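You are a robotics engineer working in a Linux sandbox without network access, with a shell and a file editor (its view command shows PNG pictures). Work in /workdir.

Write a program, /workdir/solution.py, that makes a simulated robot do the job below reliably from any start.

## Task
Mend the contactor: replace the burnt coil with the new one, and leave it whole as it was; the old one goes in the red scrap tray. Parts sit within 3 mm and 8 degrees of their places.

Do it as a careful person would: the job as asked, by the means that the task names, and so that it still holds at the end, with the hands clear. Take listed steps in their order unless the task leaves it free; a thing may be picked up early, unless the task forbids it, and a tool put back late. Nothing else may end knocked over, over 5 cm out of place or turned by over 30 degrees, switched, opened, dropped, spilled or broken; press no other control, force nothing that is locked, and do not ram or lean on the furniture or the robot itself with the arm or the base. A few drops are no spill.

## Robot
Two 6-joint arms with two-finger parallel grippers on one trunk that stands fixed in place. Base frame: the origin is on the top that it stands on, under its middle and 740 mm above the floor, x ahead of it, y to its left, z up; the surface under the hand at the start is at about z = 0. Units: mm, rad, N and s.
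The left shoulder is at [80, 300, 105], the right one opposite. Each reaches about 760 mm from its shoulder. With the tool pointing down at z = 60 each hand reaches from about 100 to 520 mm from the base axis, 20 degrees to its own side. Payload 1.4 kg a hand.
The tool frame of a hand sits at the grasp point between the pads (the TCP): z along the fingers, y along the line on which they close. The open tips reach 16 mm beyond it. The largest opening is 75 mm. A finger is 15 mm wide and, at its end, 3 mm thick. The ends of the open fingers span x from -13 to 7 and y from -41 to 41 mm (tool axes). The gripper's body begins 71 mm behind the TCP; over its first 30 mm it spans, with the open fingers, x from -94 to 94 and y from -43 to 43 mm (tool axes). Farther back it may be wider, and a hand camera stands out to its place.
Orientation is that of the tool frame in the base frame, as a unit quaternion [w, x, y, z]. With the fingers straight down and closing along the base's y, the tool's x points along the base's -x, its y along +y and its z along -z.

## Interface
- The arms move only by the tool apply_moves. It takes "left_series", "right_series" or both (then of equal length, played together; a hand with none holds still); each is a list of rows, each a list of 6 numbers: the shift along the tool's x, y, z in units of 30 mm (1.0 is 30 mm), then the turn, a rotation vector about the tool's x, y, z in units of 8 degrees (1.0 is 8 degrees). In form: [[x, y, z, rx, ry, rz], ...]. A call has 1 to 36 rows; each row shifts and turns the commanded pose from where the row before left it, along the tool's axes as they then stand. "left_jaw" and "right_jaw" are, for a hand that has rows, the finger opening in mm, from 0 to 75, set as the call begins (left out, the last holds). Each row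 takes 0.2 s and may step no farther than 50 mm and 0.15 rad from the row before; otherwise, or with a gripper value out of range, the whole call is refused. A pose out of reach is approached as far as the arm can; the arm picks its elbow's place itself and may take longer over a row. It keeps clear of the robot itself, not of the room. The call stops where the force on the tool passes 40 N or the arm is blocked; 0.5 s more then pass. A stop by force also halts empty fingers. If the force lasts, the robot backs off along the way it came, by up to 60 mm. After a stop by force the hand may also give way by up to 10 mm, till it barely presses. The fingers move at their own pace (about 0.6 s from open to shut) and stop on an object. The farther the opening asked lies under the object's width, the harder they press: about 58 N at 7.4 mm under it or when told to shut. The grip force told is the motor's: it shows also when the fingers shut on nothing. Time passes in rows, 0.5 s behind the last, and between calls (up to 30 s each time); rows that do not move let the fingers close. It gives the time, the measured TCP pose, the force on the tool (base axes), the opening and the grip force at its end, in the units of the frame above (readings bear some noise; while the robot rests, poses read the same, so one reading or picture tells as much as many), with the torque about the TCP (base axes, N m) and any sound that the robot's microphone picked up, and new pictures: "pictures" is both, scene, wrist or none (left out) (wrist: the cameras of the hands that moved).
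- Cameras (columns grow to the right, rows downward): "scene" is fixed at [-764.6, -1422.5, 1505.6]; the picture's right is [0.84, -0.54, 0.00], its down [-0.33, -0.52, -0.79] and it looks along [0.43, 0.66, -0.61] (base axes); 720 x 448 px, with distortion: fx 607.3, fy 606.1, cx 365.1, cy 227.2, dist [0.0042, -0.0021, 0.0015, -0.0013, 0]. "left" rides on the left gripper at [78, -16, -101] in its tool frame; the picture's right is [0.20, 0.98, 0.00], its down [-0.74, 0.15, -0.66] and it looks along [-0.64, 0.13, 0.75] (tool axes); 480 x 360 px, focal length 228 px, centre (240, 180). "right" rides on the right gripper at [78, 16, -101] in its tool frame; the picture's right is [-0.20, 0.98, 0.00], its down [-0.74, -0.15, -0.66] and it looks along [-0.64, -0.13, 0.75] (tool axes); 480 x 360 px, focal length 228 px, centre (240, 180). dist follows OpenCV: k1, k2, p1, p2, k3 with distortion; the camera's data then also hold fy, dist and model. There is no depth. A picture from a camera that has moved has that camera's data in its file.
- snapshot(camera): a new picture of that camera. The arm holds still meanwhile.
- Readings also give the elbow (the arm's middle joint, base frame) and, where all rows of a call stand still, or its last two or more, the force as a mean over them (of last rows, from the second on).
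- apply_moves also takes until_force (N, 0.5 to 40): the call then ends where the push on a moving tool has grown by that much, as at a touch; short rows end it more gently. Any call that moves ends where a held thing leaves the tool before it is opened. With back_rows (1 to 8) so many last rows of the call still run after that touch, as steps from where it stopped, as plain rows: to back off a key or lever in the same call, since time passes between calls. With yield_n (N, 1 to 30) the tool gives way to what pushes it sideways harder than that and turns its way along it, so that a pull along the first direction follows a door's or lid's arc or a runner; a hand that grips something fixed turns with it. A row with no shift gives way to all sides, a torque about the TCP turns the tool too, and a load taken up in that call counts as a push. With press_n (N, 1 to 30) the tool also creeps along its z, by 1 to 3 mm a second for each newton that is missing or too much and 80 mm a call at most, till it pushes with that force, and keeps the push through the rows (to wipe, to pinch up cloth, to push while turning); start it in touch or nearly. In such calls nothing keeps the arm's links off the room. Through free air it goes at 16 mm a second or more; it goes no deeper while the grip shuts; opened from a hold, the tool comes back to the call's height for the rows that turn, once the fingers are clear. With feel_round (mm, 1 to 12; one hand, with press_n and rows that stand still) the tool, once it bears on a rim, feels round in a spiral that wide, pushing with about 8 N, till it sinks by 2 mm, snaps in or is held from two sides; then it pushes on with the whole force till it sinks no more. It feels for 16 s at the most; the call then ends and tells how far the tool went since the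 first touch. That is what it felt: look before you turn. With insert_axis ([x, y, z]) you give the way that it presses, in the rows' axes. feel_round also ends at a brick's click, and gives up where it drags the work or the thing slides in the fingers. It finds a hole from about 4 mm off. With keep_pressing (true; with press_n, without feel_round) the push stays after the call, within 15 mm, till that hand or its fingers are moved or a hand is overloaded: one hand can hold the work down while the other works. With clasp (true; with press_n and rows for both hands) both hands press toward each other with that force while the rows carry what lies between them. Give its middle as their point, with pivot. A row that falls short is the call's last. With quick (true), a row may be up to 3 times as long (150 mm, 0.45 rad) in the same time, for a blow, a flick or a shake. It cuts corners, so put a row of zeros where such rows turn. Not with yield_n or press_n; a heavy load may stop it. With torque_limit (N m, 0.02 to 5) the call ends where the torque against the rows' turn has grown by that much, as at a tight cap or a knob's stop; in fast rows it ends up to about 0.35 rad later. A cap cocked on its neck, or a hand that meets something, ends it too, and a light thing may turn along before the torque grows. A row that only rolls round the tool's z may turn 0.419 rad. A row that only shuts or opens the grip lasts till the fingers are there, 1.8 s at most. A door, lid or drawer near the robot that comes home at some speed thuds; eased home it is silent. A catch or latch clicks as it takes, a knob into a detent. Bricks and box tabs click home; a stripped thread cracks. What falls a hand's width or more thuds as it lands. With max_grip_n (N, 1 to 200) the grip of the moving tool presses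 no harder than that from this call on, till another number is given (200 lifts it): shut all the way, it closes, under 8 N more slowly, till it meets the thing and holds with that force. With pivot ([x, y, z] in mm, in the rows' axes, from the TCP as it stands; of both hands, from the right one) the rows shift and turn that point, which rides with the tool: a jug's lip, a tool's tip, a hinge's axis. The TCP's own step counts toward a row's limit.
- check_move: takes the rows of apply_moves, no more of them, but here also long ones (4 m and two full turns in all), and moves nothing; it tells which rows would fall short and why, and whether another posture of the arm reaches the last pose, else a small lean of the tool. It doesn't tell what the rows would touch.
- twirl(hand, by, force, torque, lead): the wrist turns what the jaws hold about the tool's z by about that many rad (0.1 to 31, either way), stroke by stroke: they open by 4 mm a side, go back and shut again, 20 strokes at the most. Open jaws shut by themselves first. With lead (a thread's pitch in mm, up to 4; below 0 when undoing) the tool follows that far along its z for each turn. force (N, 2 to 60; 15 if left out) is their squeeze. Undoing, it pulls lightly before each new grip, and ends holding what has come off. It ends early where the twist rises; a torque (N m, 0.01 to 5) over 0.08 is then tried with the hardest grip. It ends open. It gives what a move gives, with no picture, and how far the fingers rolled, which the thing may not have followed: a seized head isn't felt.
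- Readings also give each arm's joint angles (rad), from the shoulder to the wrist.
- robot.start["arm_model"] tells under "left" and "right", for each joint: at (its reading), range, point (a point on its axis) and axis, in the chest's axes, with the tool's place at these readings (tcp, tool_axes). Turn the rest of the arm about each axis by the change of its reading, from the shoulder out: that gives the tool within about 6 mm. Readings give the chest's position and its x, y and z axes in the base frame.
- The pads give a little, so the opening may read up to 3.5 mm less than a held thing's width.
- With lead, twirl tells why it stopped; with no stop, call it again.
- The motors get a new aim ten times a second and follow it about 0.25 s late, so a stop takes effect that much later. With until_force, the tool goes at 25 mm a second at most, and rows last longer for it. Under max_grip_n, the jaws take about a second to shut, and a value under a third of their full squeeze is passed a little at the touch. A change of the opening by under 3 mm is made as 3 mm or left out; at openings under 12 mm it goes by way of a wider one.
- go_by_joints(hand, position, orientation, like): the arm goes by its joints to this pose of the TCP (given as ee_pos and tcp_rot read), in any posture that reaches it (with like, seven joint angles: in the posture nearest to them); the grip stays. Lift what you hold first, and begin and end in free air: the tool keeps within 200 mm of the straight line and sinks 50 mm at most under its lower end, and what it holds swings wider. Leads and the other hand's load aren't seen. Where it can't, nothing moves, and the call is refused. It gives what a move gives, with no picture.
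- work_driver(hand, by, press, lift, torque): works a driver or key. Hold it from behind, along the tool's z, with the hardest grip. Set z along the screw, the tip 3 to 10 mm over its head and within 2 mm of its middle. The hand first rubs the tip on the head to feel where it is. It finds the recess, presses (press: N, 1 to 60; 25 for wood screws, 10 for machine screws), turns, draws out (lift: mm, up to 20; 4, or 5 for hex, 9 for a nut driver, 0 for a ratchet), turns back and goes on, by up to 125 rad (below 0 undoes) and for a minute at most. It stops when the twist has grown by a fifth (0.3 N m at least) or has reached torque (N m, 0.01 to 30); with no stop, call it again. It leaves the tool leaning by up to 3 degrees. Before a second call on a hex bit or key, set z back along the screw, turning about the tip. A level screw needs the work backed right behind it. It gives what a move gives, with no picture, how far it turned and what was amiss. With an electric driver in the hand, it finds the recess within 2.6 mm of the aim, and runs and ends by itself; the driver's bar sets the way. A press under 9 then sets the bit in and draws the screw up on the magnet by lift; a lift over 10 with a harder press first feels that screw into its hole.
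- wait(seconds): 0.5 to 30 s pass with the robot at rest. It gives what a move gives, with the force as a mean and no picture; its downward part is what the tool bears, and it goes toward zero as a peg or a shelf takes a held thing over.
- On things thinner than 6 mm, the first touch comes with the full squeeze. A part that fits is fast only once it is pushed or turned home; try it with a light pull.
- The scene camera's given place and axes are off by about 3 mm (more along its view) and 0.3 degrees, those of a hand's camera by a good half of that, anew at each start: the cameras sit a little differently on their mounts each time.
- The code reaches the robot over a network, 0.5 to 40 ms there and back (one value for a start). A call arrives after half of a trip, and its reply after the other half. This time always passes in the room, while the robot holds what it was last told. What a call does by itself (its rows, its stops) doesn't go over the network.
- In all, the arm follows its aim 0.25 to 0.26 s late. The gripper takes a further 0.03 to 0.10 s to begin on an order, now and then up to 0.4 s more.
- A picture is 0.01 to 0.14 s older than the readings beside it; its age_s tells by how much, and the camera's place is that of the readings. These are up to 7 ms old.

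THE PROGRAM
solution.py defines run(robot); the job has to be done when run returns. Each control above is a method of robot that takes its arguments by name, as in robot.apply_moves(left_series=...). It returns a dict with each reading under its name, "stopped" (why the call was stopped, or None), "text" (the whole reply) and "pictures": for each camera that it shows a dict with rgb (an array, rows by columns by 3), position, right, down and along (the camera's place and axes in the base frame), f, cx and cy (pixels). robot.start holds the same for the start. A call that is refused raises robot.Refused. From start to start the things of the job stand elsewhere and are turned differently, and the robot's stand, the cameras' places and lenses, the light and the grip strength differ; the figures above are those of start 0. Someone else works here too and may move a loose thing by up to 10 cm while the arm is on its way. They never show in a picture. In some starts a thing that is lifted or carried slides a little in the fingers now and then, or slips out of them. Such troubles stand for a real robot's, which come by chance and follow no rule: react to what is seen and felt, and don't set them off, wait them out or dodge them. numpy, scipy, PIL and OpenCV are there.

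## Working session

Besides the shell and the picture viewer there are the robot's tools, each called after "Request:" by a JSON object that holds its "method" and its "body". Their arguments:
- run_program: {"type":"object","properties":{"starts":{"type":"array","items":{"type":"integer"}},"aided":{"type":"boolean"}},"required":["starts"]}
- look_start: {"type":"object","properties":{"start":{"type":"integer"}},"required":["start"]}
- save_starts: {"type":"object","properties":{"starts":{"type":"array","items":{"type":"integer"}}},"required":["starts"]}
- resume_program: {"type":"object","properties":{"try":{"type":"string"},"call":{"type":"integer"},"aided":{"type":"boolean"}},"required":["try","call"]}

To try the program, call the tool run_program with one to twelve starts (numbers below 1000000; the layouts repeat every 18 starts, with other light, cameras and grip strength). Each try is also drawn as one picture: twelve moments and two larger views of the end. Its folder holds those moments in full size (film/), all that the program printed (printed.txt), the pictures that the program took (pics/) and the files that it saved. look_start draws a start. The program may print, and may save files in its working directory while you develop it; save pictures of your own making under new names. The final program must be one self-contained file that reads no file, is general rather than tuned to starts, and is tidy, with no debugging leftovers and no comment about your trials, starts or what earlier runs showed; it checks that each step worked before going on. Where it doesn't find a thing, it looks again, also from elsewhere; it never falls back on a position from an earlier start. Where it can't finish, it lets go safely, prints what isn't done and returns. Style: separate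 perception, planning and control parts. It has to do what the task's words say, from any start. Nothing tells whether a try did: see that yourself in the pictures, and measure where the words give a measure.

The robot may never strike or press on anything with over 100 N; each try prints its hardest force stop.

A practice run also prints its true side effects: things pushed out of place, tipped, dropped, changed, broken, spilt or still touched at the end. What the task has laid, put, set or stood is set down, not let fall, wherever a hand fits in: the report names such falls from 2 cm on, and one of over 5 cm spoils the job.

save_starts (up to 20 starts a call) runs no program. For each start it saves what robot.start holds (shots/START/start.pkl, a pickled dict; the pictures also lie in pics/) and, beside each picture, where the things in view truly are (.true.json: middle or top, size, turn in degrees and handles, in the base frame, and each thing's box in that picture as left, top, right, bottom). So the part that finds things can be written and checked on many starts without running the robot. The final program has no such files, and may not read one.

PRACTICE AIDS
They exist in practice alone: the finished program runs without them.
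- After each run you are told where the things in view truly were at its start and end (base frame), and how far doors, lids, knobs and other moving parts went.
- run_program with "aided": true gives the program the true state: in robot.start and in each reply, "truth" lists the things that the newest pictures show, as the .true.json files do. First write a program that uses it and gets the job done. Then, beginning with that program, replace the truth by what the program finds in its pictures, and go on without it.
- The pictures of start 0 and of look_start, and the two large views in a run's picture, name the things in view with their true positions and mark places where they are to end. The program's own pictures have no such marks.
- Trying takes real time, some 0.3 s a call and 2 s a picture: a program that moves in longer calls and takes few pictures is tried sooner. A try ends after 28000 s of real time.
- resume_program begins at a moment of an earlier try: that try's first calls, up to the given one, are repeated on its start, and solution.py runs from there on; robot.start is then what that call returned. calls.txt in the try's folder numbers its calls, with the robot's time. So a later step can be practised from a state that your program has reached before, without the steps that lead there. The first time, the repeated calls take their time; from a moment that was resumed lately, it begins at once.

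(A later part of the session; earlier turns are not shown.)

View /tmp/z.png

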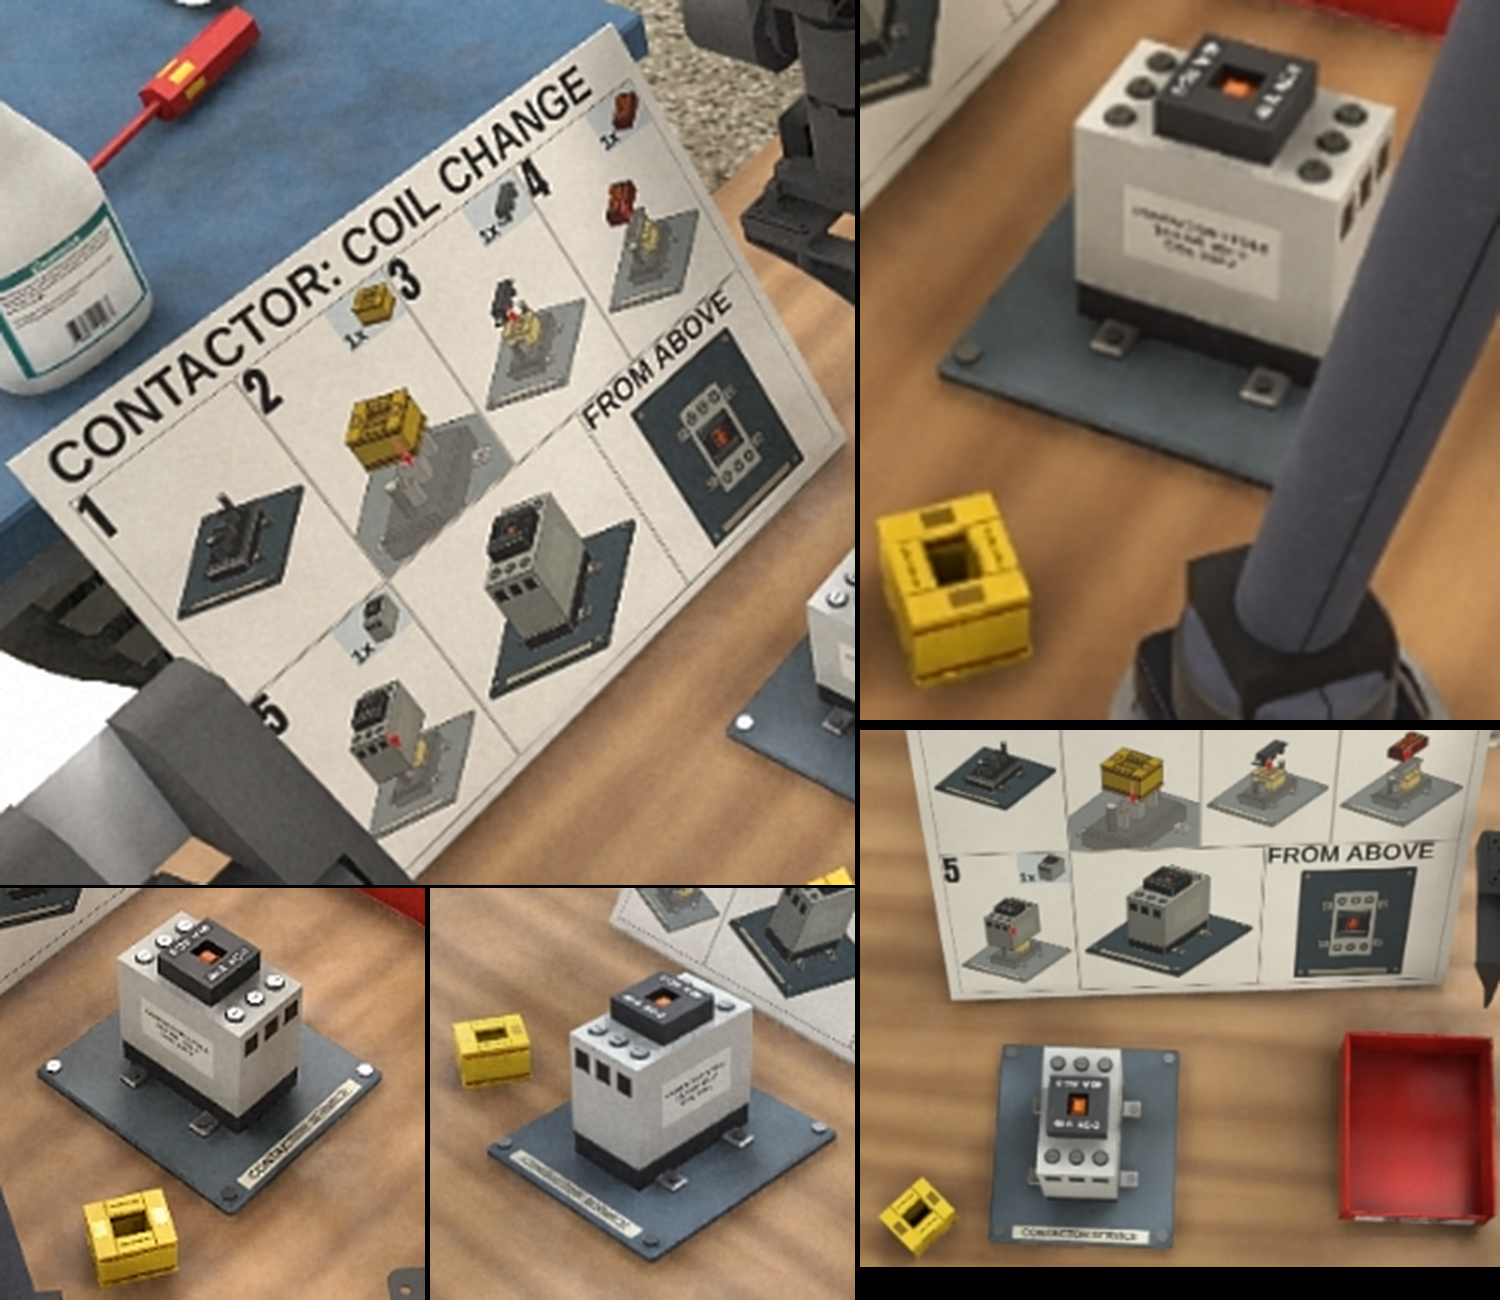

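```bash
mkdir -p /workdir/dev; cd /workdir; cat > solution.py <<'E'
import numpy as np, os, sys, time
def run(robot):
    print(os.getcwd(), os.path.exists('/workdir/dev'), sys.version)
    print([a for a in dir(robot) if not a.startswith('_')])
    print(robot.start.get('truth'))
    r=robot.apply_moves(left_series=[[0,0,0,0,0,0]]*2)
    print(r['text']); print({k:v for k,v in r.items() if k not in('text','pictures')})
    for i in range(3):
        r=robot.apply_moves(left_series=[[0,0,0,0,0,0]]*2)
        print(r['left_ee_pos'],r['left_tcp_rot'],r['time'])
    r=robot.apply_moves(left_series=[[1,0,0,0,0,0]]*3,pictures='wrist')
    print(r['text']); print(r.get('truth'))
    for i in range(8):
        r=robot.apply_moves(left_series=[[1/30,0,0,0,0,0]])
        print('x',r['left_ee_pos'],r['left_tcp_rot'],r['left_force'],r['time'])
    for i in range(10):
        r=robot.apply_moves(left_series=[[-1/30,0,0,0,0,0]])
        print('-x',r['left_ee_pos'],r['left_tcp_rot'],r['left_force'],r['time'])
    for i in range(10):
        r=robot.apply_moves(left_series=[[0,1/30,0,0,0,0]])
        print('y',r['left_ee_pos'],r['left_tcp_rot'],r['left_force'],r['time'])
    for i in range(10):
        r=robot.apply_moves(left_series=[[0,-1/30,0,0,0,0]])
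        print('-y',r['left_ee_pos'],r['left_tcp_rot'],r['left_force'],r['time'])
    for i in range(10):
        r=robot.apply_moves(left_series=[[0,0,1/30,0,0,0]])
        print('z',r['left_ee_pos'],r['left_tcp_rot'],r['left_force'],r['time'])
    for i in range(10):
        r=robot.apply_moves(left_series=[[0,0,-1/30,0,0,0]])
        print('-z',r['left_ee_pos'],r['left_tcp_rot'],r['left_force'],r['time'])
    r=robot.check_move(left_series=[[0,0,-1,0,0,0]]*5)
    print(r)
    r=robot.snapshot(camera='left'); print(r.keys(), r['text'])
    t=time.process_time(); a=np.random.rand(1500,1500); a@a; print('cpu',time.process_time()-t, os.cpu_count())
    r=robot.wait(seconds=0.5); print(r['text'])
E
```

```text
(no output)
```

Request:
{"method": "run_program", "body": {"starts": [3], "aided": true}}

```text
start 3: the program ran to its end; ended at 48 s after 66 calls; force stops 0; side effects: none; picture: runs/002_start3/film.png
truly, at the start (base frame, mm): new coil middle [231.0, 180.0, 15.0], turned -43.0 degrees; contact carrier middle [300.0, 50.0, 91.0], turned -90.0 degrees; contactor cover middle [300.0, 50.0, 70.0], turned -90.0 degrees; red scrap tray top [320.0, -220.0, 3.0], turned -90.0 degrees; red scrap tray middle [320.0, -220.0, 20.0], turned -90.0 degrees; parts box middle [620.0, -420.0, 25.0], turned -96.0 degrees; contactor leaflet middle [535.0, -32.0, 133.0], turned -86.0 degrees
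truly, at the end (base frame, mm): new coil middle [231.0, 180.0, 15.0], turned -43.0 degrees; contact carrier middle [300.0, 50.0, 91.0], turned -90.0 degrees; contactor cover middle [300.0, 50.0, 70.0], turned -90.0 degrees; red scrap tray top [320.0, -220.0, 3.0], turned -90.0 degrees; red scrap tray middle [320.0, -220.0, 20.0], turned -90.0 degrees; parts box middle [620.0, -420.0, 25.0], turned -96.0 degrees; contactor leaflet middle [535.0, -32.0, 133.0], turned -86.0 degrees
.6, 119.3] [-0.004, 0.001, 1.0, -0.004] [-1.9, 0.2, -1.2] 46.1
-z [307.2, 295.5, 120.3] [-0.004, 0.001, 1.0, -0.004] [-2.6, 0.5, -1.3] 46.8
{'stopped': None, 'text': 'left hand would fall short: row 2, 3, 4, 5 (row 2: joint 4 at its end (1 is at the shoulder); short by 6.0 mm and 0.0 rad; no clear posture reaches the last pose from here; it does with the tool turned by [0.0, -0.524, 0.0] rad about the base axes)', 'left hand would fall short': 'row 2, 3, 4, 5 (row 2: joint 4 at its end (1 is at the shoulder); short by 6.0 mm and 0.0 rad; no clear posture reaches the last pose from here; it does with the tool turned by [0.0, -0.524, 0.0] rad about the base axes)', 'truth': [{'name': 'new coil', 'centre': [231.0, 180.0, 15.0], 'size': [46.0, 38.0, 30.0], 'yaw': -43.0, 'tilt': 0, 'foot_top_z': [0.0, 30.0]}, {'name': 'contact carrier', 'centre': [300.0, 50.0, 91.0], 'size': [36.0, 68.0, 40.0], 'yaw': -90.0, 'tilt': 0, 'foot_top_z': [71.0, 111.0]}, {'name': 'contactor cover', 'centre': [300.0, 50.0, 70.0], 'size': [58.0, 100.0, 88.0], 'yaw': -90.0, 'tilt': 0, 'foot_top_z': [26.0, 114.0]}, {'name': 'red scrap tray', 'top': [320.0, -220.0, 3.0], 'size': [112.0, 142.0], 'yaw': -90.0}, {'name': 'red scrap tray', 'centre': [320.0, -220.0, 20.0], 'size': [120.0, 150.0, 40.0], 'yaw': -90.0, 'tilt': 0, 'foot_top_z':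 [0.0, 40.0]}, {'name': 'parts box', 'centre': [620.0, -420.0, 25.0], 'size': [110.0, 80.0, 50.0], 'yaw': -96.0, 'tilt': 0, 'foot_top_z': [0.0, 50.0]}, {'name': 'contactor leaflet', 'centre': [535.0, -32.0, 133.0], 'size': [420.0, 193.0, 265.0], 'yaw': -86.0, 'tilt': 0, 'foot_top_z': [0.0, 265.0]}], 'pictures': {}}
dict_keys(['stopped', 'text', 'taken', 'truth', 'pictures']) taken
cpu 0.151643835 2
time: 48.0
left_ee_pos: [307.2, 295.5, 120.3]
left_tcp_rot: [-0.004, 0.001, 1.0, -0.004]
left_force: [-1.1, 1.0, -0.6]
left_mean force: [-1.32, 0.15, -0.83]
left_ft_torque: [-0.03, -0.04, 0.02]
left_grip_width: 75.0
left_finger_force: 0.0
left_joint angles: [0.01, 0.079, 0.0, 1.763, 1.306, 1.562, 0.009]
left_elbow: [101.2, 299.8, 367.9]
right_ee_pos: [396.0, -295.2, 123.7]
right_tcp_rot: [-0.011, -0.001, 1.0, 0.004]
right_force: [0.4, -0.3, -1.1]
right_mean force: [-0.11, 0.13, 0.34]
right_ft_torque: [-0.02, 0.0, 0.01]
right_grip_width: 75.0
right_finger_force: 0.0
right_joint angles: [0.009, 0.443, 0.0, 1.29, 1.429, 1.562, 0.007]
right_elbow: [192.9, -298.9, 343.1]
chest position: [0.0, -0.1, 104.9]
chest axes: [[1.0, 0.0, 0.0], [0.0, 1.0, 0.0], [0.0, 0.0, 1.0]]
```

```bash
cd /workdir; ls runs/002_start3 runs/002_start3/*/; cut -c1-260 runs/002_start3/printed.txt | head -130; head -8 runs/002_start3/calls.txt
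```

```text
runs/002_start3:
calls.txt
film
film.png
pics
printed.txt
solution.py

runs/002_start3/film/:
00_0s.png
01_6s.png
02_11s.png
03_16s.png
04_21s.png
05_26s.png
06_26s.png
07_31s.png
08_36s.png
09_41s.png
10_46s.png
11_48s.png

runs/002_start3/pics/:
000_left.json
000_left.png
000_right.json
000_right.png
000_scene.json
000_scene.png
005_left.json
005_left.png
074_left.json
074_left.png
/workdir/runs/002_start3 True 3.13.15 (main, Aug  5 2026, 12:25:43) [GCC 15.3.0]
['Refused', 'start']
[{'name': 'new coil', 'centre': [231.0, 180.0, 15.0], 'size': [46.0, 38.0, 30.0], 'yaw': -43.0, 'tilt': 0, 'foot_top_z': [0.0, 30.0]}, {'name': 'contact carrier', 'centre': [300.0, 50.0, 91.0], 'size': [36.0, 68.0, 40.0], 'yaw': -90.0, 'tilt': 0, 'foot_top_z':
time: 0.9
left_ee_pos: [396.6, 294.7, 121.1]
left_tcp_rot: [-0.003, 0.0, 1.0, -0.004]
left_force: [-0.2, -0.7, -0.3]
left_mean force: [0.04, 0.0, -0.13]
left_ft_torque: [0.03, 0.01, 0.02]
left_grip_width: 75.0
left_finger_force: 0.0
left_joint angles: [0.01, 0.433, 0.0, 1.314, 1.401, 1.562, 0.01]
left_elbow: [191.1, 298.9, 345.2]
right_ee_pos: [396.0, -295.2, 123.7]
right_tcp_rot: [-0.011, -0.001, 1.0, 0.004]
right_force: [0.5, -0.1, -0.6]
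right_mean force: [0.06, 0.11, 0.09]
right_ft_torque: [0.02, 0.02, 0.01]
right_grip_width: 75.0
right_finger_force: 0.1
right_joint angles: [0.009, 0.443, 0.0, 1.29, 1.429, 1.562, 0.007]
right_elbow: [192.9, -298.9, 343.1]
left joints allow a turn about the tool's z of: [2.094, -2.094]
chest position: [0.0, -0.1, 104.9]
chest axes: [[1.0, 0.0, 0.0], [0.0, 1.0, 0.0], [0.0, 0.0, 1.0]]
{'stopped': None, 'time': 0.9, 'left_ee_pos': [396.6, 294.7, 121.1], 'left_tcp_rot': [-0.003, 0.0, 1.0, -0.004], 'left_force': [-0.2, -0.7, -0.3], 'left_mean force': [0.04, 0.0, -0.13], 'left_ft_torque': [0.03, 0.01, 0.02], 'left_grip_width': 75.0, 'left_finge
[396.6, 294.7, 121.1] [-0.003, 0.0, 1.0, -0.004] 1.9
[396.6, 294.7, 121.1] [-0.003, 0.0, 1.0, -0.004] 2.8
[396.6, 294.7, 121.1] [-0.003, 0.0, 1.0, -0.004] 3.7
time: 4.8
left_ee_pos: [307.4, 295.6, 120.8]
left_tcp_rot: [-0.008, -0.001, 1.0, -0.005]
left_force: [1.7, -0.6, 0.5]
left_ft_torque: [0.0, 0.0, 0.02]
left_grip_width: 75.0
left_finger_force: 0.1
left_joint angles: [0.009, 0.087, 0.0, 1.752, 1.316, 1.562, 0.01]
left_elbow: [102.8, 300.2, 367.9]
right_ee_pos: [396.0, -295.2, 123.7]
right_tcp_rot: [-0.011, -0.001, 1.0, 0.004]
right_force: [-0.2, -1.3, -0.1]
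right_ft_torque: [-0.03, 0.03, -0.04]
right_grip_width: 75.0
right_finger_force: 0.1
right_joint angles: [0.009, 0.443, 0.0, 1.29, 1.429, 1.562, 0.007]
right_elbow: [192.9, -298.9, 343.1]
left joints allow a turn about the tool's z of: [2.094, -2.094]
chest position: [0.0, -0.1, 104.9]
chest axes: [[1.0, 0.0, 0.0], [0.0, 1.0, 0.0], [0.0, 0.0, 1.0]]
[{'name': 'new coil', 'centre': [231.0, 180.0, 15.0], 'size': [46.0, 38.0, 30.0], 'yaw': -43.0, 'tilt': 0, 'foot_top_z': [0.0, 30.0]}, {'name': 'contact carrier', 'centre': [300.0, 50.0, 91.0], 'size': [36.0, 68.0, 40.0], 'yaw': -90.0, 'tilt': 0, 'foot_top_z':
x [305.7, 295.7, 121.0] [-0.009, -0.001, 1.0, -0.005] [2.0, 0.4, 0.8] 5.6
x [305.3, 295.6, 121.0] [-0.008, -0.001, 1.0, -0.005] [3.2, -0.5, 2.1] 6.3
x [304.2, 294.8, 119.9] [-0.009, 0.0, 1.0, -0.004] [2.4, -0.2, 1.2] 7.0
x [303.7, 295.0, 120.6] [-0.008, 0.0, 1.0, -0.004] [2.1, 0.2, 0.8] 7.7
x [302.8, 295.0, 121.0] [-0.007, 0.0, 1.0, -0.004] [1.6, 0.0, 0.8] 8.5
x [301.7, 294.9, 121.5] [-0.007, 0.0, 1.0, -0.004] [1.6, -0.4, 0.4] 9.2
x [300.5, 294.9, 121.3] [-0.007, 0.0, 1.0, -0.004] [2.6, 0.4, 0.9] 9.9
x [299.4, 295.0, 121.4] [-0.006, 0.0, 1.0, -0.004] [2.3, 0.7, 1.4] 10.6
-x [298.9, 295.1, 121.1] [-0.008, 0.0, 1.0, -0.004] [1.2, 0.8, 0.4] 11.3
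-x [299.0, 295.1, 121.0] [-0.008, 0.0, 1.0, -0.004] [0.8, -0.8, -0.1] 12.1
-x [299.0, 295.2, 121.0] [-0.008, 0.0, 1.0, -0.004] [-1.0, 0.5, -0.4] 12.8
-x [299.0, 295.2, 120.9] [-0.008, 0.0, 1.0, -0.004] [-2.0, 0.3, -0.6] 13.5
-x [299.8, 295.3, 121.5] [-0.006, 0.0, 1.0, -0.004] [-0.6, -0.3, 0.0] 14.2
-x [301.3, 295.0, 121.6] [-0.006, 0.0, 1.0, -0.004] [-1.6, 0.2, -0.7] 15.0
-x [302.0, 295.3, 121.8] [-0.006, 0.0, 1.0, -0.004] [-1.9, 1.2, -0.9] 15.7
-x [304.0, 295.2, 121.3] [-0.006, 0.0, 1.0, -0.004] [-2.2, 0.2, -1.0] 16.4
-x [305.0, 295.1, 121.3] [-0.006, 0.0, 1.0, -0.004] [-2.0, -0.4, -0.4] 17.1
-x [306.0, 295.1, 121.2] [-0.006, 0.0, 1.0, -0.004] [-2.0, -0.6, 0.1] 17.9
y [306.0, 295.5, 121.2] [-0.006, -0.001, 1.0, -0.004] [-1.4, -1.0, -0.5] 18.6
y [306.0, 295.6, 121.2] [-0.006, -0.001, 1.0, -0.004] [-1.0, -0.2, -0.5] 19.3
y [306.0, 296.8, 121.2] [-0.005, -0.002, 1.0, -0.004] [-1.2, 0.6, -1.1] 20.0
y [306.4, 297.8, 121.6] [-0.004, -0.002, 1.0, -0.004] [-0.9, 0.4, -0.5] 20.8
y [306.3, 298.5, 121.7] [-0.004, -0.003, 1.0, -0.004] [-1.3, -0.5, -0.3] 21.5
y [306.5, 299.4, 121.7] [-0.004, -0.003, 1.0, -0.004] [-0.3, 0.2, 0.0] 22.2
y [306.6, 300.1, 121.5] [-0.005, -0.003, 1.0, -0.004] [-2.1, -0.7, -1.1] 22.9
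y [306.6, 301.9, 121.6] [-0.004, -0.003, 1.0, -0.004] [-1.0, -0.8, -0.2] 23.6
y [306.6, 302.7, 121.6] [-0.004, -0.003, 1.0, -0.004] [-2.2, -0.3, -0.7] 24.4
y [306.6, 303.4, 121.3] [-0.004, -0.003, 1.0, -0.004] [-1.0, -1.2, -0.1] 25.1
-y [306.6, 303.0, 121.3] [-0.004, -0.002, 1.0, -0.004] [-1.0, -0.1, -1.3] 25.8
-y [306.7, 302.8, 121.7] [-0.004, -0.002, 1.0, -0.004] [-1.1, -0.7, -0.6] 26.5
-y [306.6, 302.3, 121.5] [-0.004, -0.001, 1.0, -0.004] [-1.4, 0.3, -0.8] 27.3
-y [306.7, 302.0, 121.5] [-0.004, 0.0, 1.0, -0.004] [-0.1, -0.3, -0.4] 28.0
-y [306.8, 301.2, 121.4] [-0.004, 0.001, 1.0, -0.004] [-1.6, 0.3, -0.3] 28.7
-y [306.8, 300.1, 121.5] [-0.004, 0.001, 1.0, -0.004] [-0.9, 0.3, 0.9] 29.4
-y [306.6, 299.2, 121.7] [-0.004, 0.001, 1.0, -0.004] [-1.3, 0.1, -1.6] 30.2
-y [306.8, 298.5, 121.4] [-0.004, 0.001, 1.0, -0.004] [-1.1, 0.0, 0.3] 30.9
-y [306.8, 298.2, 121.4] [-0.004, 0.001, 1.0, -0.004] [-0.9, 0.4, -1.2] 31.6
-y [306.6, 296.7, 121.5] [-0.004, 0.001, 1.0, -0.004] [-1.9, 0.4, 0.3] 32.3
z [306.9, 296.0, 121.6] [-0.004, 0.001, 1.0, -0.004] [-0.7, 0.4, -0.8] 33.0
z [307.7, 296.2, 121.1] [-0.003, 0.001, 1.0, -0.004] [-0.4, -0.3, -0.6] 33.8
z [308.6, 296.2, 120.9] [-0.001, 0.001, 1.0, -0.004] [-0.2, 0.1, -0.1] 34.5
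z [309.1, 296.2, 120.5] [0.001, 0.001, 1.0, -0.004] [-0.2, 0.3, 0.9] 35.2
z [309.1, 296.2, 120.5] [0.001, 0.001, 1.0, -0.004] [1.0, -0.3, 1.0] 35.9
z [308.5, 296.2, 119.4] [0.0, 0.001, 1.0, -0.004] [0.1, 0.1, 0.4] 36.7
z [308.3, 296.2, 117.5] [-0.001, 0.001, 1.0, -0.004] [-0.5, 1.2, 0.9] 37.4
z [308.9, 296.3, 116.7] [0.0, 0.001, 1.0, -0.004] [-0.6, 0.8, 0.7] 38.1
z [308.4, 296.2, 115.5] [-0.001, 0.001, 1.0, -0.004] [0.3, 0.7, 0.7] 38.8
z [308.4, 296.2, 115.5] [-0.001, 0.001, 1.0, -0.004] [0.9, 0.1, 0.9] 39.6
-z [308.4, 295.2, 115.5] [-0.001, 0.001, 1.0, -0.004] [-0.2, 1.1, 0.6] 40.3
-z [308.3, 295.3, 115.6] [-0.001, 0.001, 1.0, -0.004] [-0.4, 0.0, 1.3] 41.0
-z [308.1, 295.3, 115.6] [-0.001, 0.001, 1.0, -0.004] [-0.6, 0.6, -0.4] 41.7
-z [307.9, 295.3, 115.7] [-0.002, 0.001, 1.0, -0.004] [-0.4, -0.3, -0.9] 42.5
-z [307.0, 295.5, 116.2] [-0.004, 0.001, 1.0, -0.004] [-0.7, 0.3, -0.8] 43.2
-z [307.9, 295.4, 118.0] [-0.003, 0.001, 1.0, -0.004] [-2.3, 0.5, -1.2] 43.9
-z [307.4, 295.6, 118.1] [-0.004, 0.001, 1.0, -0.004] [-1.0, 0.7, -1.1] 44.6
-z [307.1, 295.6, 118.8] [-0.004, 0.001, 1.0, -0.004] [-1.2, 0.4, -0.9] 45.3
-z [306.8, 295.6, 119.3] [-0.004, 0.001, 1.0, -0.004] [-1.9, 0.2, -1.2] 46.1
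-z [307.2, 295.5, 120.3] [-0.004, 0.001, 1.0, -0.004] [-2.6, 0.5, -1.3] 46.8
{'stopped': None, 'text': 'left hand would fall short: row 2, 3, 4, 5 (row 2: joint 4 at its end (1 is at the shoulder); short by 6.0 mm and 0.0 rad; no clear posture reaches the last pose from here; it does with the tool turned by [0.0, -0.524, 0.0] rad about
dict_keys(['stopped', 'text', 'taken', 'truth', 'pictures']) taken
cpu 0.151643835 2
time: 48.0
left_ee_pos: [307.2, 295.5, 120.3]
left_tcp_rot: [-0.004, 0.001, 1.0, -0.004]
left_force: [-1.1, 1.0, -0.6]
left_mean force: [-1.32, 0.15, -0.83]
left_ft_torque: [-0.03, -0.04, 0.02]
left_grip_width: 75.0
left_finger_force: 0.0
left_joint angles: [0.01, 0.079, 0.0, 1.763, 1.306, 1.562, 0.009]
left_elbow: [101.2, 299.8, 367.9]
right_ee_pos: [396.0, -295.2, 123.7]
right_tcp_rot: [-0.011, -0.001, 1.0, 0.004]
right_force: [0.4, -0.3, -1.1]
right_mean force: [-0.11, 0.13, 0.34]
right_ft_torque: [-0.02, 0.0, 0.01]
right_grip_width: 75.0
right_finger_force: 0.0
right_joint angles: [0.009, 0.443, 0.0, 1.29, 1.429, 1.562, 0.007]
right_elbow: [192.9, -298.9, 343.1]
1 0.9 s apply_moves
2 1.9 s apply_moves
3 2.8 s apply_moves
4 3.7 s apply_moves
5 4.8 s apply_moves
6 5.6 s apply_moves
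7 6.3 s apply_moves
8 7.0 s apply_moves
```

```bash
cd /workdir; cat > dev/kin.py <<'E'
import numpy as np
from scipy.spatial.transform import Rotation as Rot
def rot(v): return Rot.from_rotvec(v).as_matrix()
def rotvec(R): return Rot.from_matrix(R).as_rotvec()
def pose(R,p):
    T=np.eye(4); T[:3,:3]=R; T[:3,3]=p; return T
def inv(T): return pose(T[:3,:3].T,-T[:3,:3].T@T[:3,3])
def quat(q): return Rot.from_quat([q[1],q[2],q[3],q[0]]).as_matrix()
DOWN=np.diag([-1.,1,-1])
def tool_R(yaw,tilt=0.,side=0.):
    "yaw: heading of camera look dir; tilt>0: fingers point forward"
    return rot([0,0,yaw])@rot([0,-tilt,0])@rot([side,0,0])@DOWN
J=[0,1,3,4,5,6]
class Kin:
    def __init__(s,start,hand):
        m=start['arm_model'][hand]; c=np.array(start['chest position'])
        s.at=np.array(m['at'])[J]; s.rng=np.array(m['range'])[J]
        s.pt=np.array(m['point'])[J]+c; s.ax=np.array(m['axis'])[J]; s.ax/=np.linalg.norm(s.ax,axis=1)[:,None]
        U,_,V=np.linalg.svd(np.array(m['tool_axes']).T)
        s.T0=pose(U@V,np.array(m['tcp'])+c)
    def chain(s,q):
        T=np.eye(4); P=[];A=[]
        for i in range(6):
            P.append(T[:3,:3]@s.pt[i]+T[:3,3]); A.append(T[:3,:3]@s.ax[i])
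            R=rot(s.ax[i]*(q[i]-s.at[i])); T=T@pose(R,s.pt[i]-R@s.pt[i])
        return T@s.T0,np.array(P),np.array(A)
    def fk(s,q): return s.chain(q)[0]
    def ik(s,T,q=None):
        if q is None:
            q=s.at.copy(); d=T[:2,3]-s.pt[0,:2]; q[0]=np.arctan2(d[1],d[0])*s.ax[0,2]
        q=q.copy()
        for it in range(40):
            F,P,A=s.chain(q)
            e=np.r_[T[:3,3]-F[:3,3],200*rotvec(T[:3,:3]@F[:3,:3].T)]
            if np.linalg.norm(e)<.05: break
            Jm=np.vstack([np.cross(A,F[:3,3]-P).T,200*A.T])
            dq=np.linalg.solve(Jm.T@Jm+25*np.eye(6),Jm.T@e)
            q+=dq*min(1,.5/np.abs(dq).max())
        ok=np.linalg.norm(e)<.5
        return q,(min((q-s.rng[:,0]).min(),(s.rng[:,1]-q).min()) if ok else -9)
E
cat > /tmp/c.py <<'E'
import sys; sys.path.insert(0,'/workdir/dev')
from kin import *
import pickle,json
d=pickle.load(open('/workdir/shots/0/start.pkl','rb'))
K={h:Kin(d,h) for h in('left','right')}
seen=set()
for s in range(18):
    t=json.load(open(f'/workdir/shots/{s}/pics/000_scene.true.json'))
    c=[th for th in t['things'] if th['name']=='contactor cover'][0]
    key=(*c['centre'][:2],c['yaw'])
    if key in seen: continue
    seen.add(key); yaw=np.radians(c['yaw']+90)
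    for h in K:
        out=[]
        for tilt in (0,10,20,30):
            zmax=None
            for z in range(40,330,10):
                q,m=K[h].ik(pose(tool_R(yaw,np.radians(tilt)),[*key[:2],z]))
                if m>0.02: zmax=z
            out.append(zmax)
        q,m=K[h].ik(pose(tool_R(yaw,0),[*key[:2],60]))
        print(s,key,h,out,np.round(q,2))
E
python3 /tmp/c.py
```

```text
0 (300.0, 50.0, -90.0) left [150, 180, 220, 250] [0.72 0.43 1.56 1.15 1.57 0.72]
0 (300.0, 50.0, -90.0) right [100, 130, 170, 200] [0.89 0.74 1.06 1.33 1.57 0.89]
2 (350.0, 100.0, -90.0) left [140, 180, 230, 270] [0.54 0.47 1.5  1.17 1.57 0.54]
2 (350.0, 100.0, -90.0) right [None, 50, 100, 150] [0.88 1.13 0.37 1.63 1.57 0.88]
4 (250.0, -100.0, -90.0) left [80, 110, 140, 170] [1.04 0.81 0.95 1.38 1.57 1.04]
4 (250.0, -100.0, -90.0) right [170, 200, 220, 250] [0.71 0.17 1.9  1.07 1.57 0.71]
5 (300.0, -150.0, -90.0) left [None, None, 60, 100] [1.01 1.13 0.4  1.61 1.57 1.01]
5 (300.0, -150.0, -90.0) right [160, 200, 240, 280] [0.49 0.22 1.84 1.08 1.57 0.49]
7 (200.0, -50.0, -90.0) left [140, 160, 170, 190] [1.09 0.5  1.46 1.18 1.57 1.09]
7 (200.0, -50.0, -90.0) right [170, 190, 200, 220] [0.94 0.18 1.89 1.07 1.57 0.94]
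8 (247.0, -106.0, -45.0) left [110, 80, 50, None] [1.04 0.66 1.21 1.28 1.57 1.83]
8 (247.0, -106.0, -45.0) right [170, 210, 250, 300] [0.8  0.19 1.88 1.07 1.57 0.02]
11 (200.0, -200.0, -90.0) left [None, None, None, 40] [1.22 1.11 0.44 1.59 1.57 1.22]
11 (200.0, -200.0, -90.0) right [160, 190, 210, 230] [ 0.5  -0.21  2.27  1.08  1.57  0.5 ]
12 (200.0, -100.0, -90.0) left [110, 130, 150, 160] [1.14 0.69 1.15 1.3  1.57 1.14]
12 (200.0, -100.0, -90.0) right [170, 190, 210, 230] [0.83 0.03 2.05 1.06 1.57 0.83]
14 (283.0, -71.0, -45.0) left [120, 100, 80, 50] [0.93 0.62 1.27 1.25 1.57 1.71]
14 (283.0, -71.0, -45.0) right [150, 200, 250, 300] [0.8  0.37 1.64 1.13 1.57 0.01]
17 (212.0, -71.0, -45.0) left [140, 120, 80, None] [1.08 0.46 1.52 1.17 1.57 1.86]
17 (212.0, -71.0, -45.0) right [170, 210, 250, 290] [0.96 0.21 1.86 1.08 1.57 0.17]
```

```bash
cd /workdir; cat > dev/lib.py <<'E'
import sys,pickle,time
from kin import *
class Arm:
    def __init__(s,robot,hand,model=None):
        s.r=robot; s.h=hand; s.k=Kin(model or pickle.load(open('/workdir/shots/0/start.pkl','rb')),hand); s.read(robot.start); s.cmd=s.T.copy(); s.n=0
    def read(s,r):
        h=s.h; s.last=r
        s.T=pose(quat(r[h+'_tcp_rot']),r[h+'_ee_pos']); s.q=np.array(r[h+'_joint angles'])[J]
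        s.F=np.array(r[h+'_force']); s.w=r[h+'_grip_width']
    def rows(s,poses):
        out=[];c=s.cmd
        for P in poses:
            D=inv(c)@P; out.append([*(D[:3,3]/30),*(rotvec(D[:3,:3])/np.radians(8))]); c=P
        return out
    def line(s,T,step=25,rs=.1):
        A=s.cmd; d=T[:3,3]-A[:3,3]; w=rotvec(T[:3,:3]@A[:3,:3].T)
        n=int(max(1,np.ceil(np.linalg.norm(d)/step),np.ceil(np.linalg.norm(w)/rs)))
        return [pose(rot(w*i/n)@A[:3,:3],A[:3,3]+d*i/n) for i in range(1,n+1)]
    def play(s,poses,jaw=None,**kw):
        for i in range(0,len(poses),36):
            P=poses[i:i+36]; a={s.h+'_series':[[float(x) for x in r] for r in s.rows(P)]}
            if jaw is not None: a[s.h+'_jaw']=jaw
            r=s.r.apply_moves(**a,**kw); s.read(r); s.cmd=P[-1]
            if r['stopped']:
                print('STOP',r['stopped']); s.cmd=s.T.copy(); break
        return r
    def go(s,T,step=25,**kw):
        q,m=s.k.ik(T,s.q)
        if m<0: print('unreachable',np.round(T[:3,3]),np.round(q,2),m)
        return s.play(s.line(T,step),**kw)
    def hold(s,n=2,**kw): return s.play([s.cmd]*n,**kw)
    def shot(s,name):
        s.hold(1)
        r=s.r.snapshot(camera=s.h); p=r['pictures'][s.h]
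        pickle.dump(dict(pic=p,T=s.T,q=s.q,w=s.w,truth=r.get('truth'),hand=s.h,cmd=s.cmd),open(f'{name}.pkl','wb'))
        s.show(name); return p
    def show(s,name=''):
        print(name,s.h,'t',s.last['time'],'pos',np.round(s.T[:3,3],1),'cmd',np.round(s.cmd[:3,3],1),'F',s.F,'w',s.w,'ff',s.last[s.h+'_finger_force'],[ (k,v) for k,v in s.last.items() if 'sound' in k or 'hear' in k])
def P(x,y,z,yaw=0,tilt=0,side=0): return pose(tool_R(np.radians(yaw),np.radians(tilt),np.radians(side)),[x,y,z])
E
cat > solution.py <<'E'
import sys; sys.path.insert(0,'/workdir/dev')
from lib import *
def run(robot):
    L=Arm(robot,'left'); R=Arm(robot,'right')
    L.go(P(300,280,140,0,10)); L.shot('a0')
    L.go(P(260,230,170,0,20)); 
    L.go(P(260,50,170,0,15)); L.shot('a1')
    L.go(P(300,50,160,0,15)); L.shot('a2')
    L.go(P(290,50,145,0,0)); L.shot('a2b')
    L.go(P(300,50,160,0,15)); 
    L.go(P(300,50,75,0,15),step=10); L.shot('a3')
    L.hold(5,jaw=48); L.shot('a4')
    R.go(P(300,-200,120,45,10)); R.go(P(300,-90,90,90,15)); R.shot('b0')
    for z in range(80,185,8):
        L.go(P(300,50,z,0,15),step=4); L.show(); print([l for l in L.last['text'].split('\n') if not l.startswith(('left_','right_','chest','time'))], [t for t in L.last['truth'] if 'cont' in t['name'] and 'leaf' not in t['name']])
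    L.shot('a5'); R.shot('b1')
    L.go(P(300,160,180,0,15)); L.shot('a6'); R.shot('b2')
    R.go(P(300,-20,110,90,15)); R.shot('b3')
    R.go(P(260,-20,110,45,15)); R.shot('b4')
    robot.snapshot(camera='scene')
E
```

```text
(no output)
```

Request:
{"method": "run_program", "body": {"starts": [3], "aided": true}}

```text
start 3: the program ran to its end; ended at 40 s after 54 calls; force stops 1, the hardest at 49 N; side effects: ct cover is still touched; picture: runs/003_start3/film.png
truly, at the start (base frame, mm): new coil middle [231.0, 180.0, 15.0], turned -43.0 degrees; contact carrier middle [300.0, 50.0, 91.0], turned -90.0 degrees; contactor cover middle [300.0, 50.0, 70.0], turned -90.0 degrees; red scrap tray top [320.0, -220.0, 3.0], turned -90.0 degrees; red scrap tray middle [320.0, -220.0, 20.0], turned -90.0 degrees; parts box middle [620.0, -420.0, 25.0], turned -96.0 degrees; contactor leaflet middle [535.0, -32.0, 133.0], turned -86.0 degrees
truly, at the end (base frame, mm): new coil middle [231.0, 180.0, 15.0], turned -43.0 degrees; contact carrier middle [300.0, 50.0, 91.0], turned -90.0 degrees; contactor cover middle [300.0, 50.0, 70.0], turned -90.0 degrees; red scrap tray middle [320.0, -220.0, 20.0], turned -90.0 degrees; contactor leaflet middle [535.0, -32.0, 133.0], turned -86.0 degrees
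6 pos [300.2  45.   78.7] cmd [300.  50. 168.] F [ 0.6 -0.2 -0.5] w 57.8 ff 55.5 []
['left hand out of reach, approached as far as the arm can: row 1 (row 1: the arm would meet the other arm; short by 5.0 mm and 0.0 rad)', "left joints allow a turn about the tool's z of: [0.0, -1.222]"] [{'name': 'contact carrier', 'centre': [300.0, 50.0, 91.0], 'size': [36.0, 68.0, 40.0], 'yaw': -90.0, 'tilt': 0, 'foot_top_z': [71.0, 111.0]}, {'name': 'contactor cover', 'centre': [300.0, 50.0, 70.0], 'size': [58.0, 100.0, 88.0], 'yaw': -90.0, 'tilt': 0, 'foot_top_z': [26.0, 114.0]}]
 left t 31.3 pos [300.2  45.   78.7] cmd [300.  50. 176.] F [-0.3 -1.  -0.9] w 57.8 ff 55.2 []
['left hand out of reach, approached as far as the arm can: row 1 (row 1: the arm would meet the other arm; short by 4.0 mm and 0.0 rad)', "left joints allow a turn about the tool's z of: [0.0, -1.222]"] [{'name': 'contact carrier', 'centre': [300.0, 50.0, 91.0], 'size': [36.0, 68.0, 40.0], 'yaw': -90.0, 'tilt': 0, 'foot_top_z': [71.0, 111.0]}, {'name': 'contactor cover', 'centre': [300.0, 50.0, 70.0], 'size': [58.0, 100.0, 88.0], 'yaw': -90.0, 'tilt': 0, 'foot_top_z': [26.0, 114.0]}]
 left t 32.0 pos [300.2  45.   78.7] cmd [300.  50. 184.] F [ 0.8  0.1 -1. ] w 57.8 ff 55.2 []
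['left hand out of reach, approached as far as the arm can: row 1 (row 1: the arm would meet the other arm; short by 4.0 mm and 0.0 rad)', "left joints allow a turn about the tool's z of: [0.0, -1.222]"] [{'name': 'contact carrier', 'centre': [300.0, 50.0, 91.0], 'size': [36.0, 68.0, 40.0], 'yaw': -90.0, 'tilt': 0, 'foot_top_z': [71.0, 111.0]}, {'name': 'contactor cover', 'centre': [300.0, 50.0, 70.0], 'size': [58.0, 100.0, 88.0], 'yaw': -90.0, 'tilt': 0, 'foot_top_z': [26.0, 114.0]}]
a5 left t 32.8 pos [300.2  45.   78.7] cmd [300.  50. 184.] F [ 0.6  0.1 -1.1] w 57.8 ff 55.7 []
b1 right t 33.5 pos [ 298.4 -111.    94.6] cmd [300. -90.  90.] F [-1.  -1.5  0. ] w 75.0 ff 0.0 []
STOP stopped in row 5 (left hand): the force on the tool passed its limit at 49 N (the readings are from after the stop); the commanded pose is now the measured one
a6 left t 36.1 pos [301.8  45.3  74.1] cmd [302.   45.5  73.7] F [-1.4 -7.   0. ] w 64.6 ff 57.3 []
b2 right t 36.9 pos [ 298.2 -111.9   94.4] cmd [300. -90.  90.] F [ 0.   0.8 -0.5] w 75.0 ff 0.2 []
b3 right t 38.5 pos [302.8 -70.4 105.5] cmd [300. -20. 110.] F [-0.8 -1.3 -1.1] w 75.0 ff 0.0 []
b4 right t 40.0 pos [301.6 -70.2 105.4] cmd [260. -20. 110.] F [-0.4 -1.1 -0.9] w 75.0 ff 0.2 []
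```

```bash
cd /workdir; cat > dev/mont.py <<'E'
import sys,pickle,numpy as np,cv2
def mont(files,out='/tmp/v.png',cols=2,scale=1.6):
    ims=[]
    for f in files:
        im=pickle.load(open(f,'rb'))['pic']['rgb'][:,:,::-1].copy() if f.endswith('pkl') else cv2.imread(f)
        im=cv2.resize(im,(int(480*scale),int(360*scale)),interpolation=cv2.INTER_CUBIC)
        cv2.putText(im,f.split('/')[-1],(5,20),0,.6,(0,255,0),2); ims.append(im)
    while len(ims)%cols: ims.append(ims[0]*0)
    cv2.imwrite(out,np.vstack([np.hstack(ims[i:i+cols]) for i in range(0,len(ims),cols)]))
if __name__=='__main__':
    mont(sys.argv[3:],cols=int(sys.argv[1]),scale=float(sys.argv[2]))
E
cd runs/003_start3; cut -c1-150 printed.txt | head -14; python3 ../../dev/mont.py 2 1.5 a0.pkl a1.pkl a2.pkl a2b.pkl a3.pkl b0.pkl
```

```text
a0 left t 2.3 pos [299.1 280.5 137.7] cmd [300. 280. 140.] F [1.5 0.9 1. ] w 75.0 ff 0.1 []
a1 left t 6.3 pos [259.4  51.8 170.3] cmd [260.  50. 170.] F [-0.9  1.  -0.7] w 75.0 ff 0.1 []
a2 left t 8.0 pos [295.3  53.6 159.5] cmd [300.  50. 160.] F [-2.2  0.5 -0.9] w 75.0 ff 0.1 []
a2b left t 9.8 pos [288.1  50.9 145.7] cmd [290.  50. 145.] F [-2.1  1.9 -1.3] w 75.0 ff 0.1 []
a3 left t 14.0 pos [299.6  49.3  79.2] cmd [300.  50.  75.] F [0.7 0.  1.5] w 75.0 ff 0.0 []
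a4 left t 16.5 pos [299.9  44.8  78.7] cmd [300.  50.  75.] F [0.5 0.7 1.1] w 57.8 ff 55.2 []
b0 right t 21.7 pos [ 298.4 -111.    94.6] cmd [300. -90.  90.] F [-1.  -2.4 -0.7] w 75.0 ff 0.0 []
 left t 22.6 pos [300.2  45.   78.7] cmd [300.  50.  80.] F [ 0.2 -0.4 -1.1] w 57.8 ff 55.5 []
["left joints allow a turn about the tool's z of: [0.0, -1.222]"] [{'name': 'contact carrier', 'centre': [300.0, 50.0, 91.0], 'size': [36.0, 68.0, 40.
 left t 23.4 pos [300.2  45.   78.7] cmd [300.  50.  88.] F [ 0.1  0.  -0.6] w 57.8 ff 55.5 []
['left hand out of reach, approached as far as the arm can: row 1 (row 1: the arm would meet the other arm; short by 4.0 mm and 0.0 rad)', "left joint
 left t 24.1 pos [300.2  45.   78.7] cmd [300.  50.  96.] F [ 0.5 -0.2 -0.7] w 57.8 ff 55.5 []
['left hand out of reach, approached as far as the arm can: row 1 (row 1: the arm would meet the other arm; short by 4.0 mm and 0.0 rad)', "left joint
 left t 24.8 pos [300.2  45.   78.7] cmd [300.  50. 104.] F [ 0.1  0.1 -1.4] w 57.8 ff 55.3 []
```

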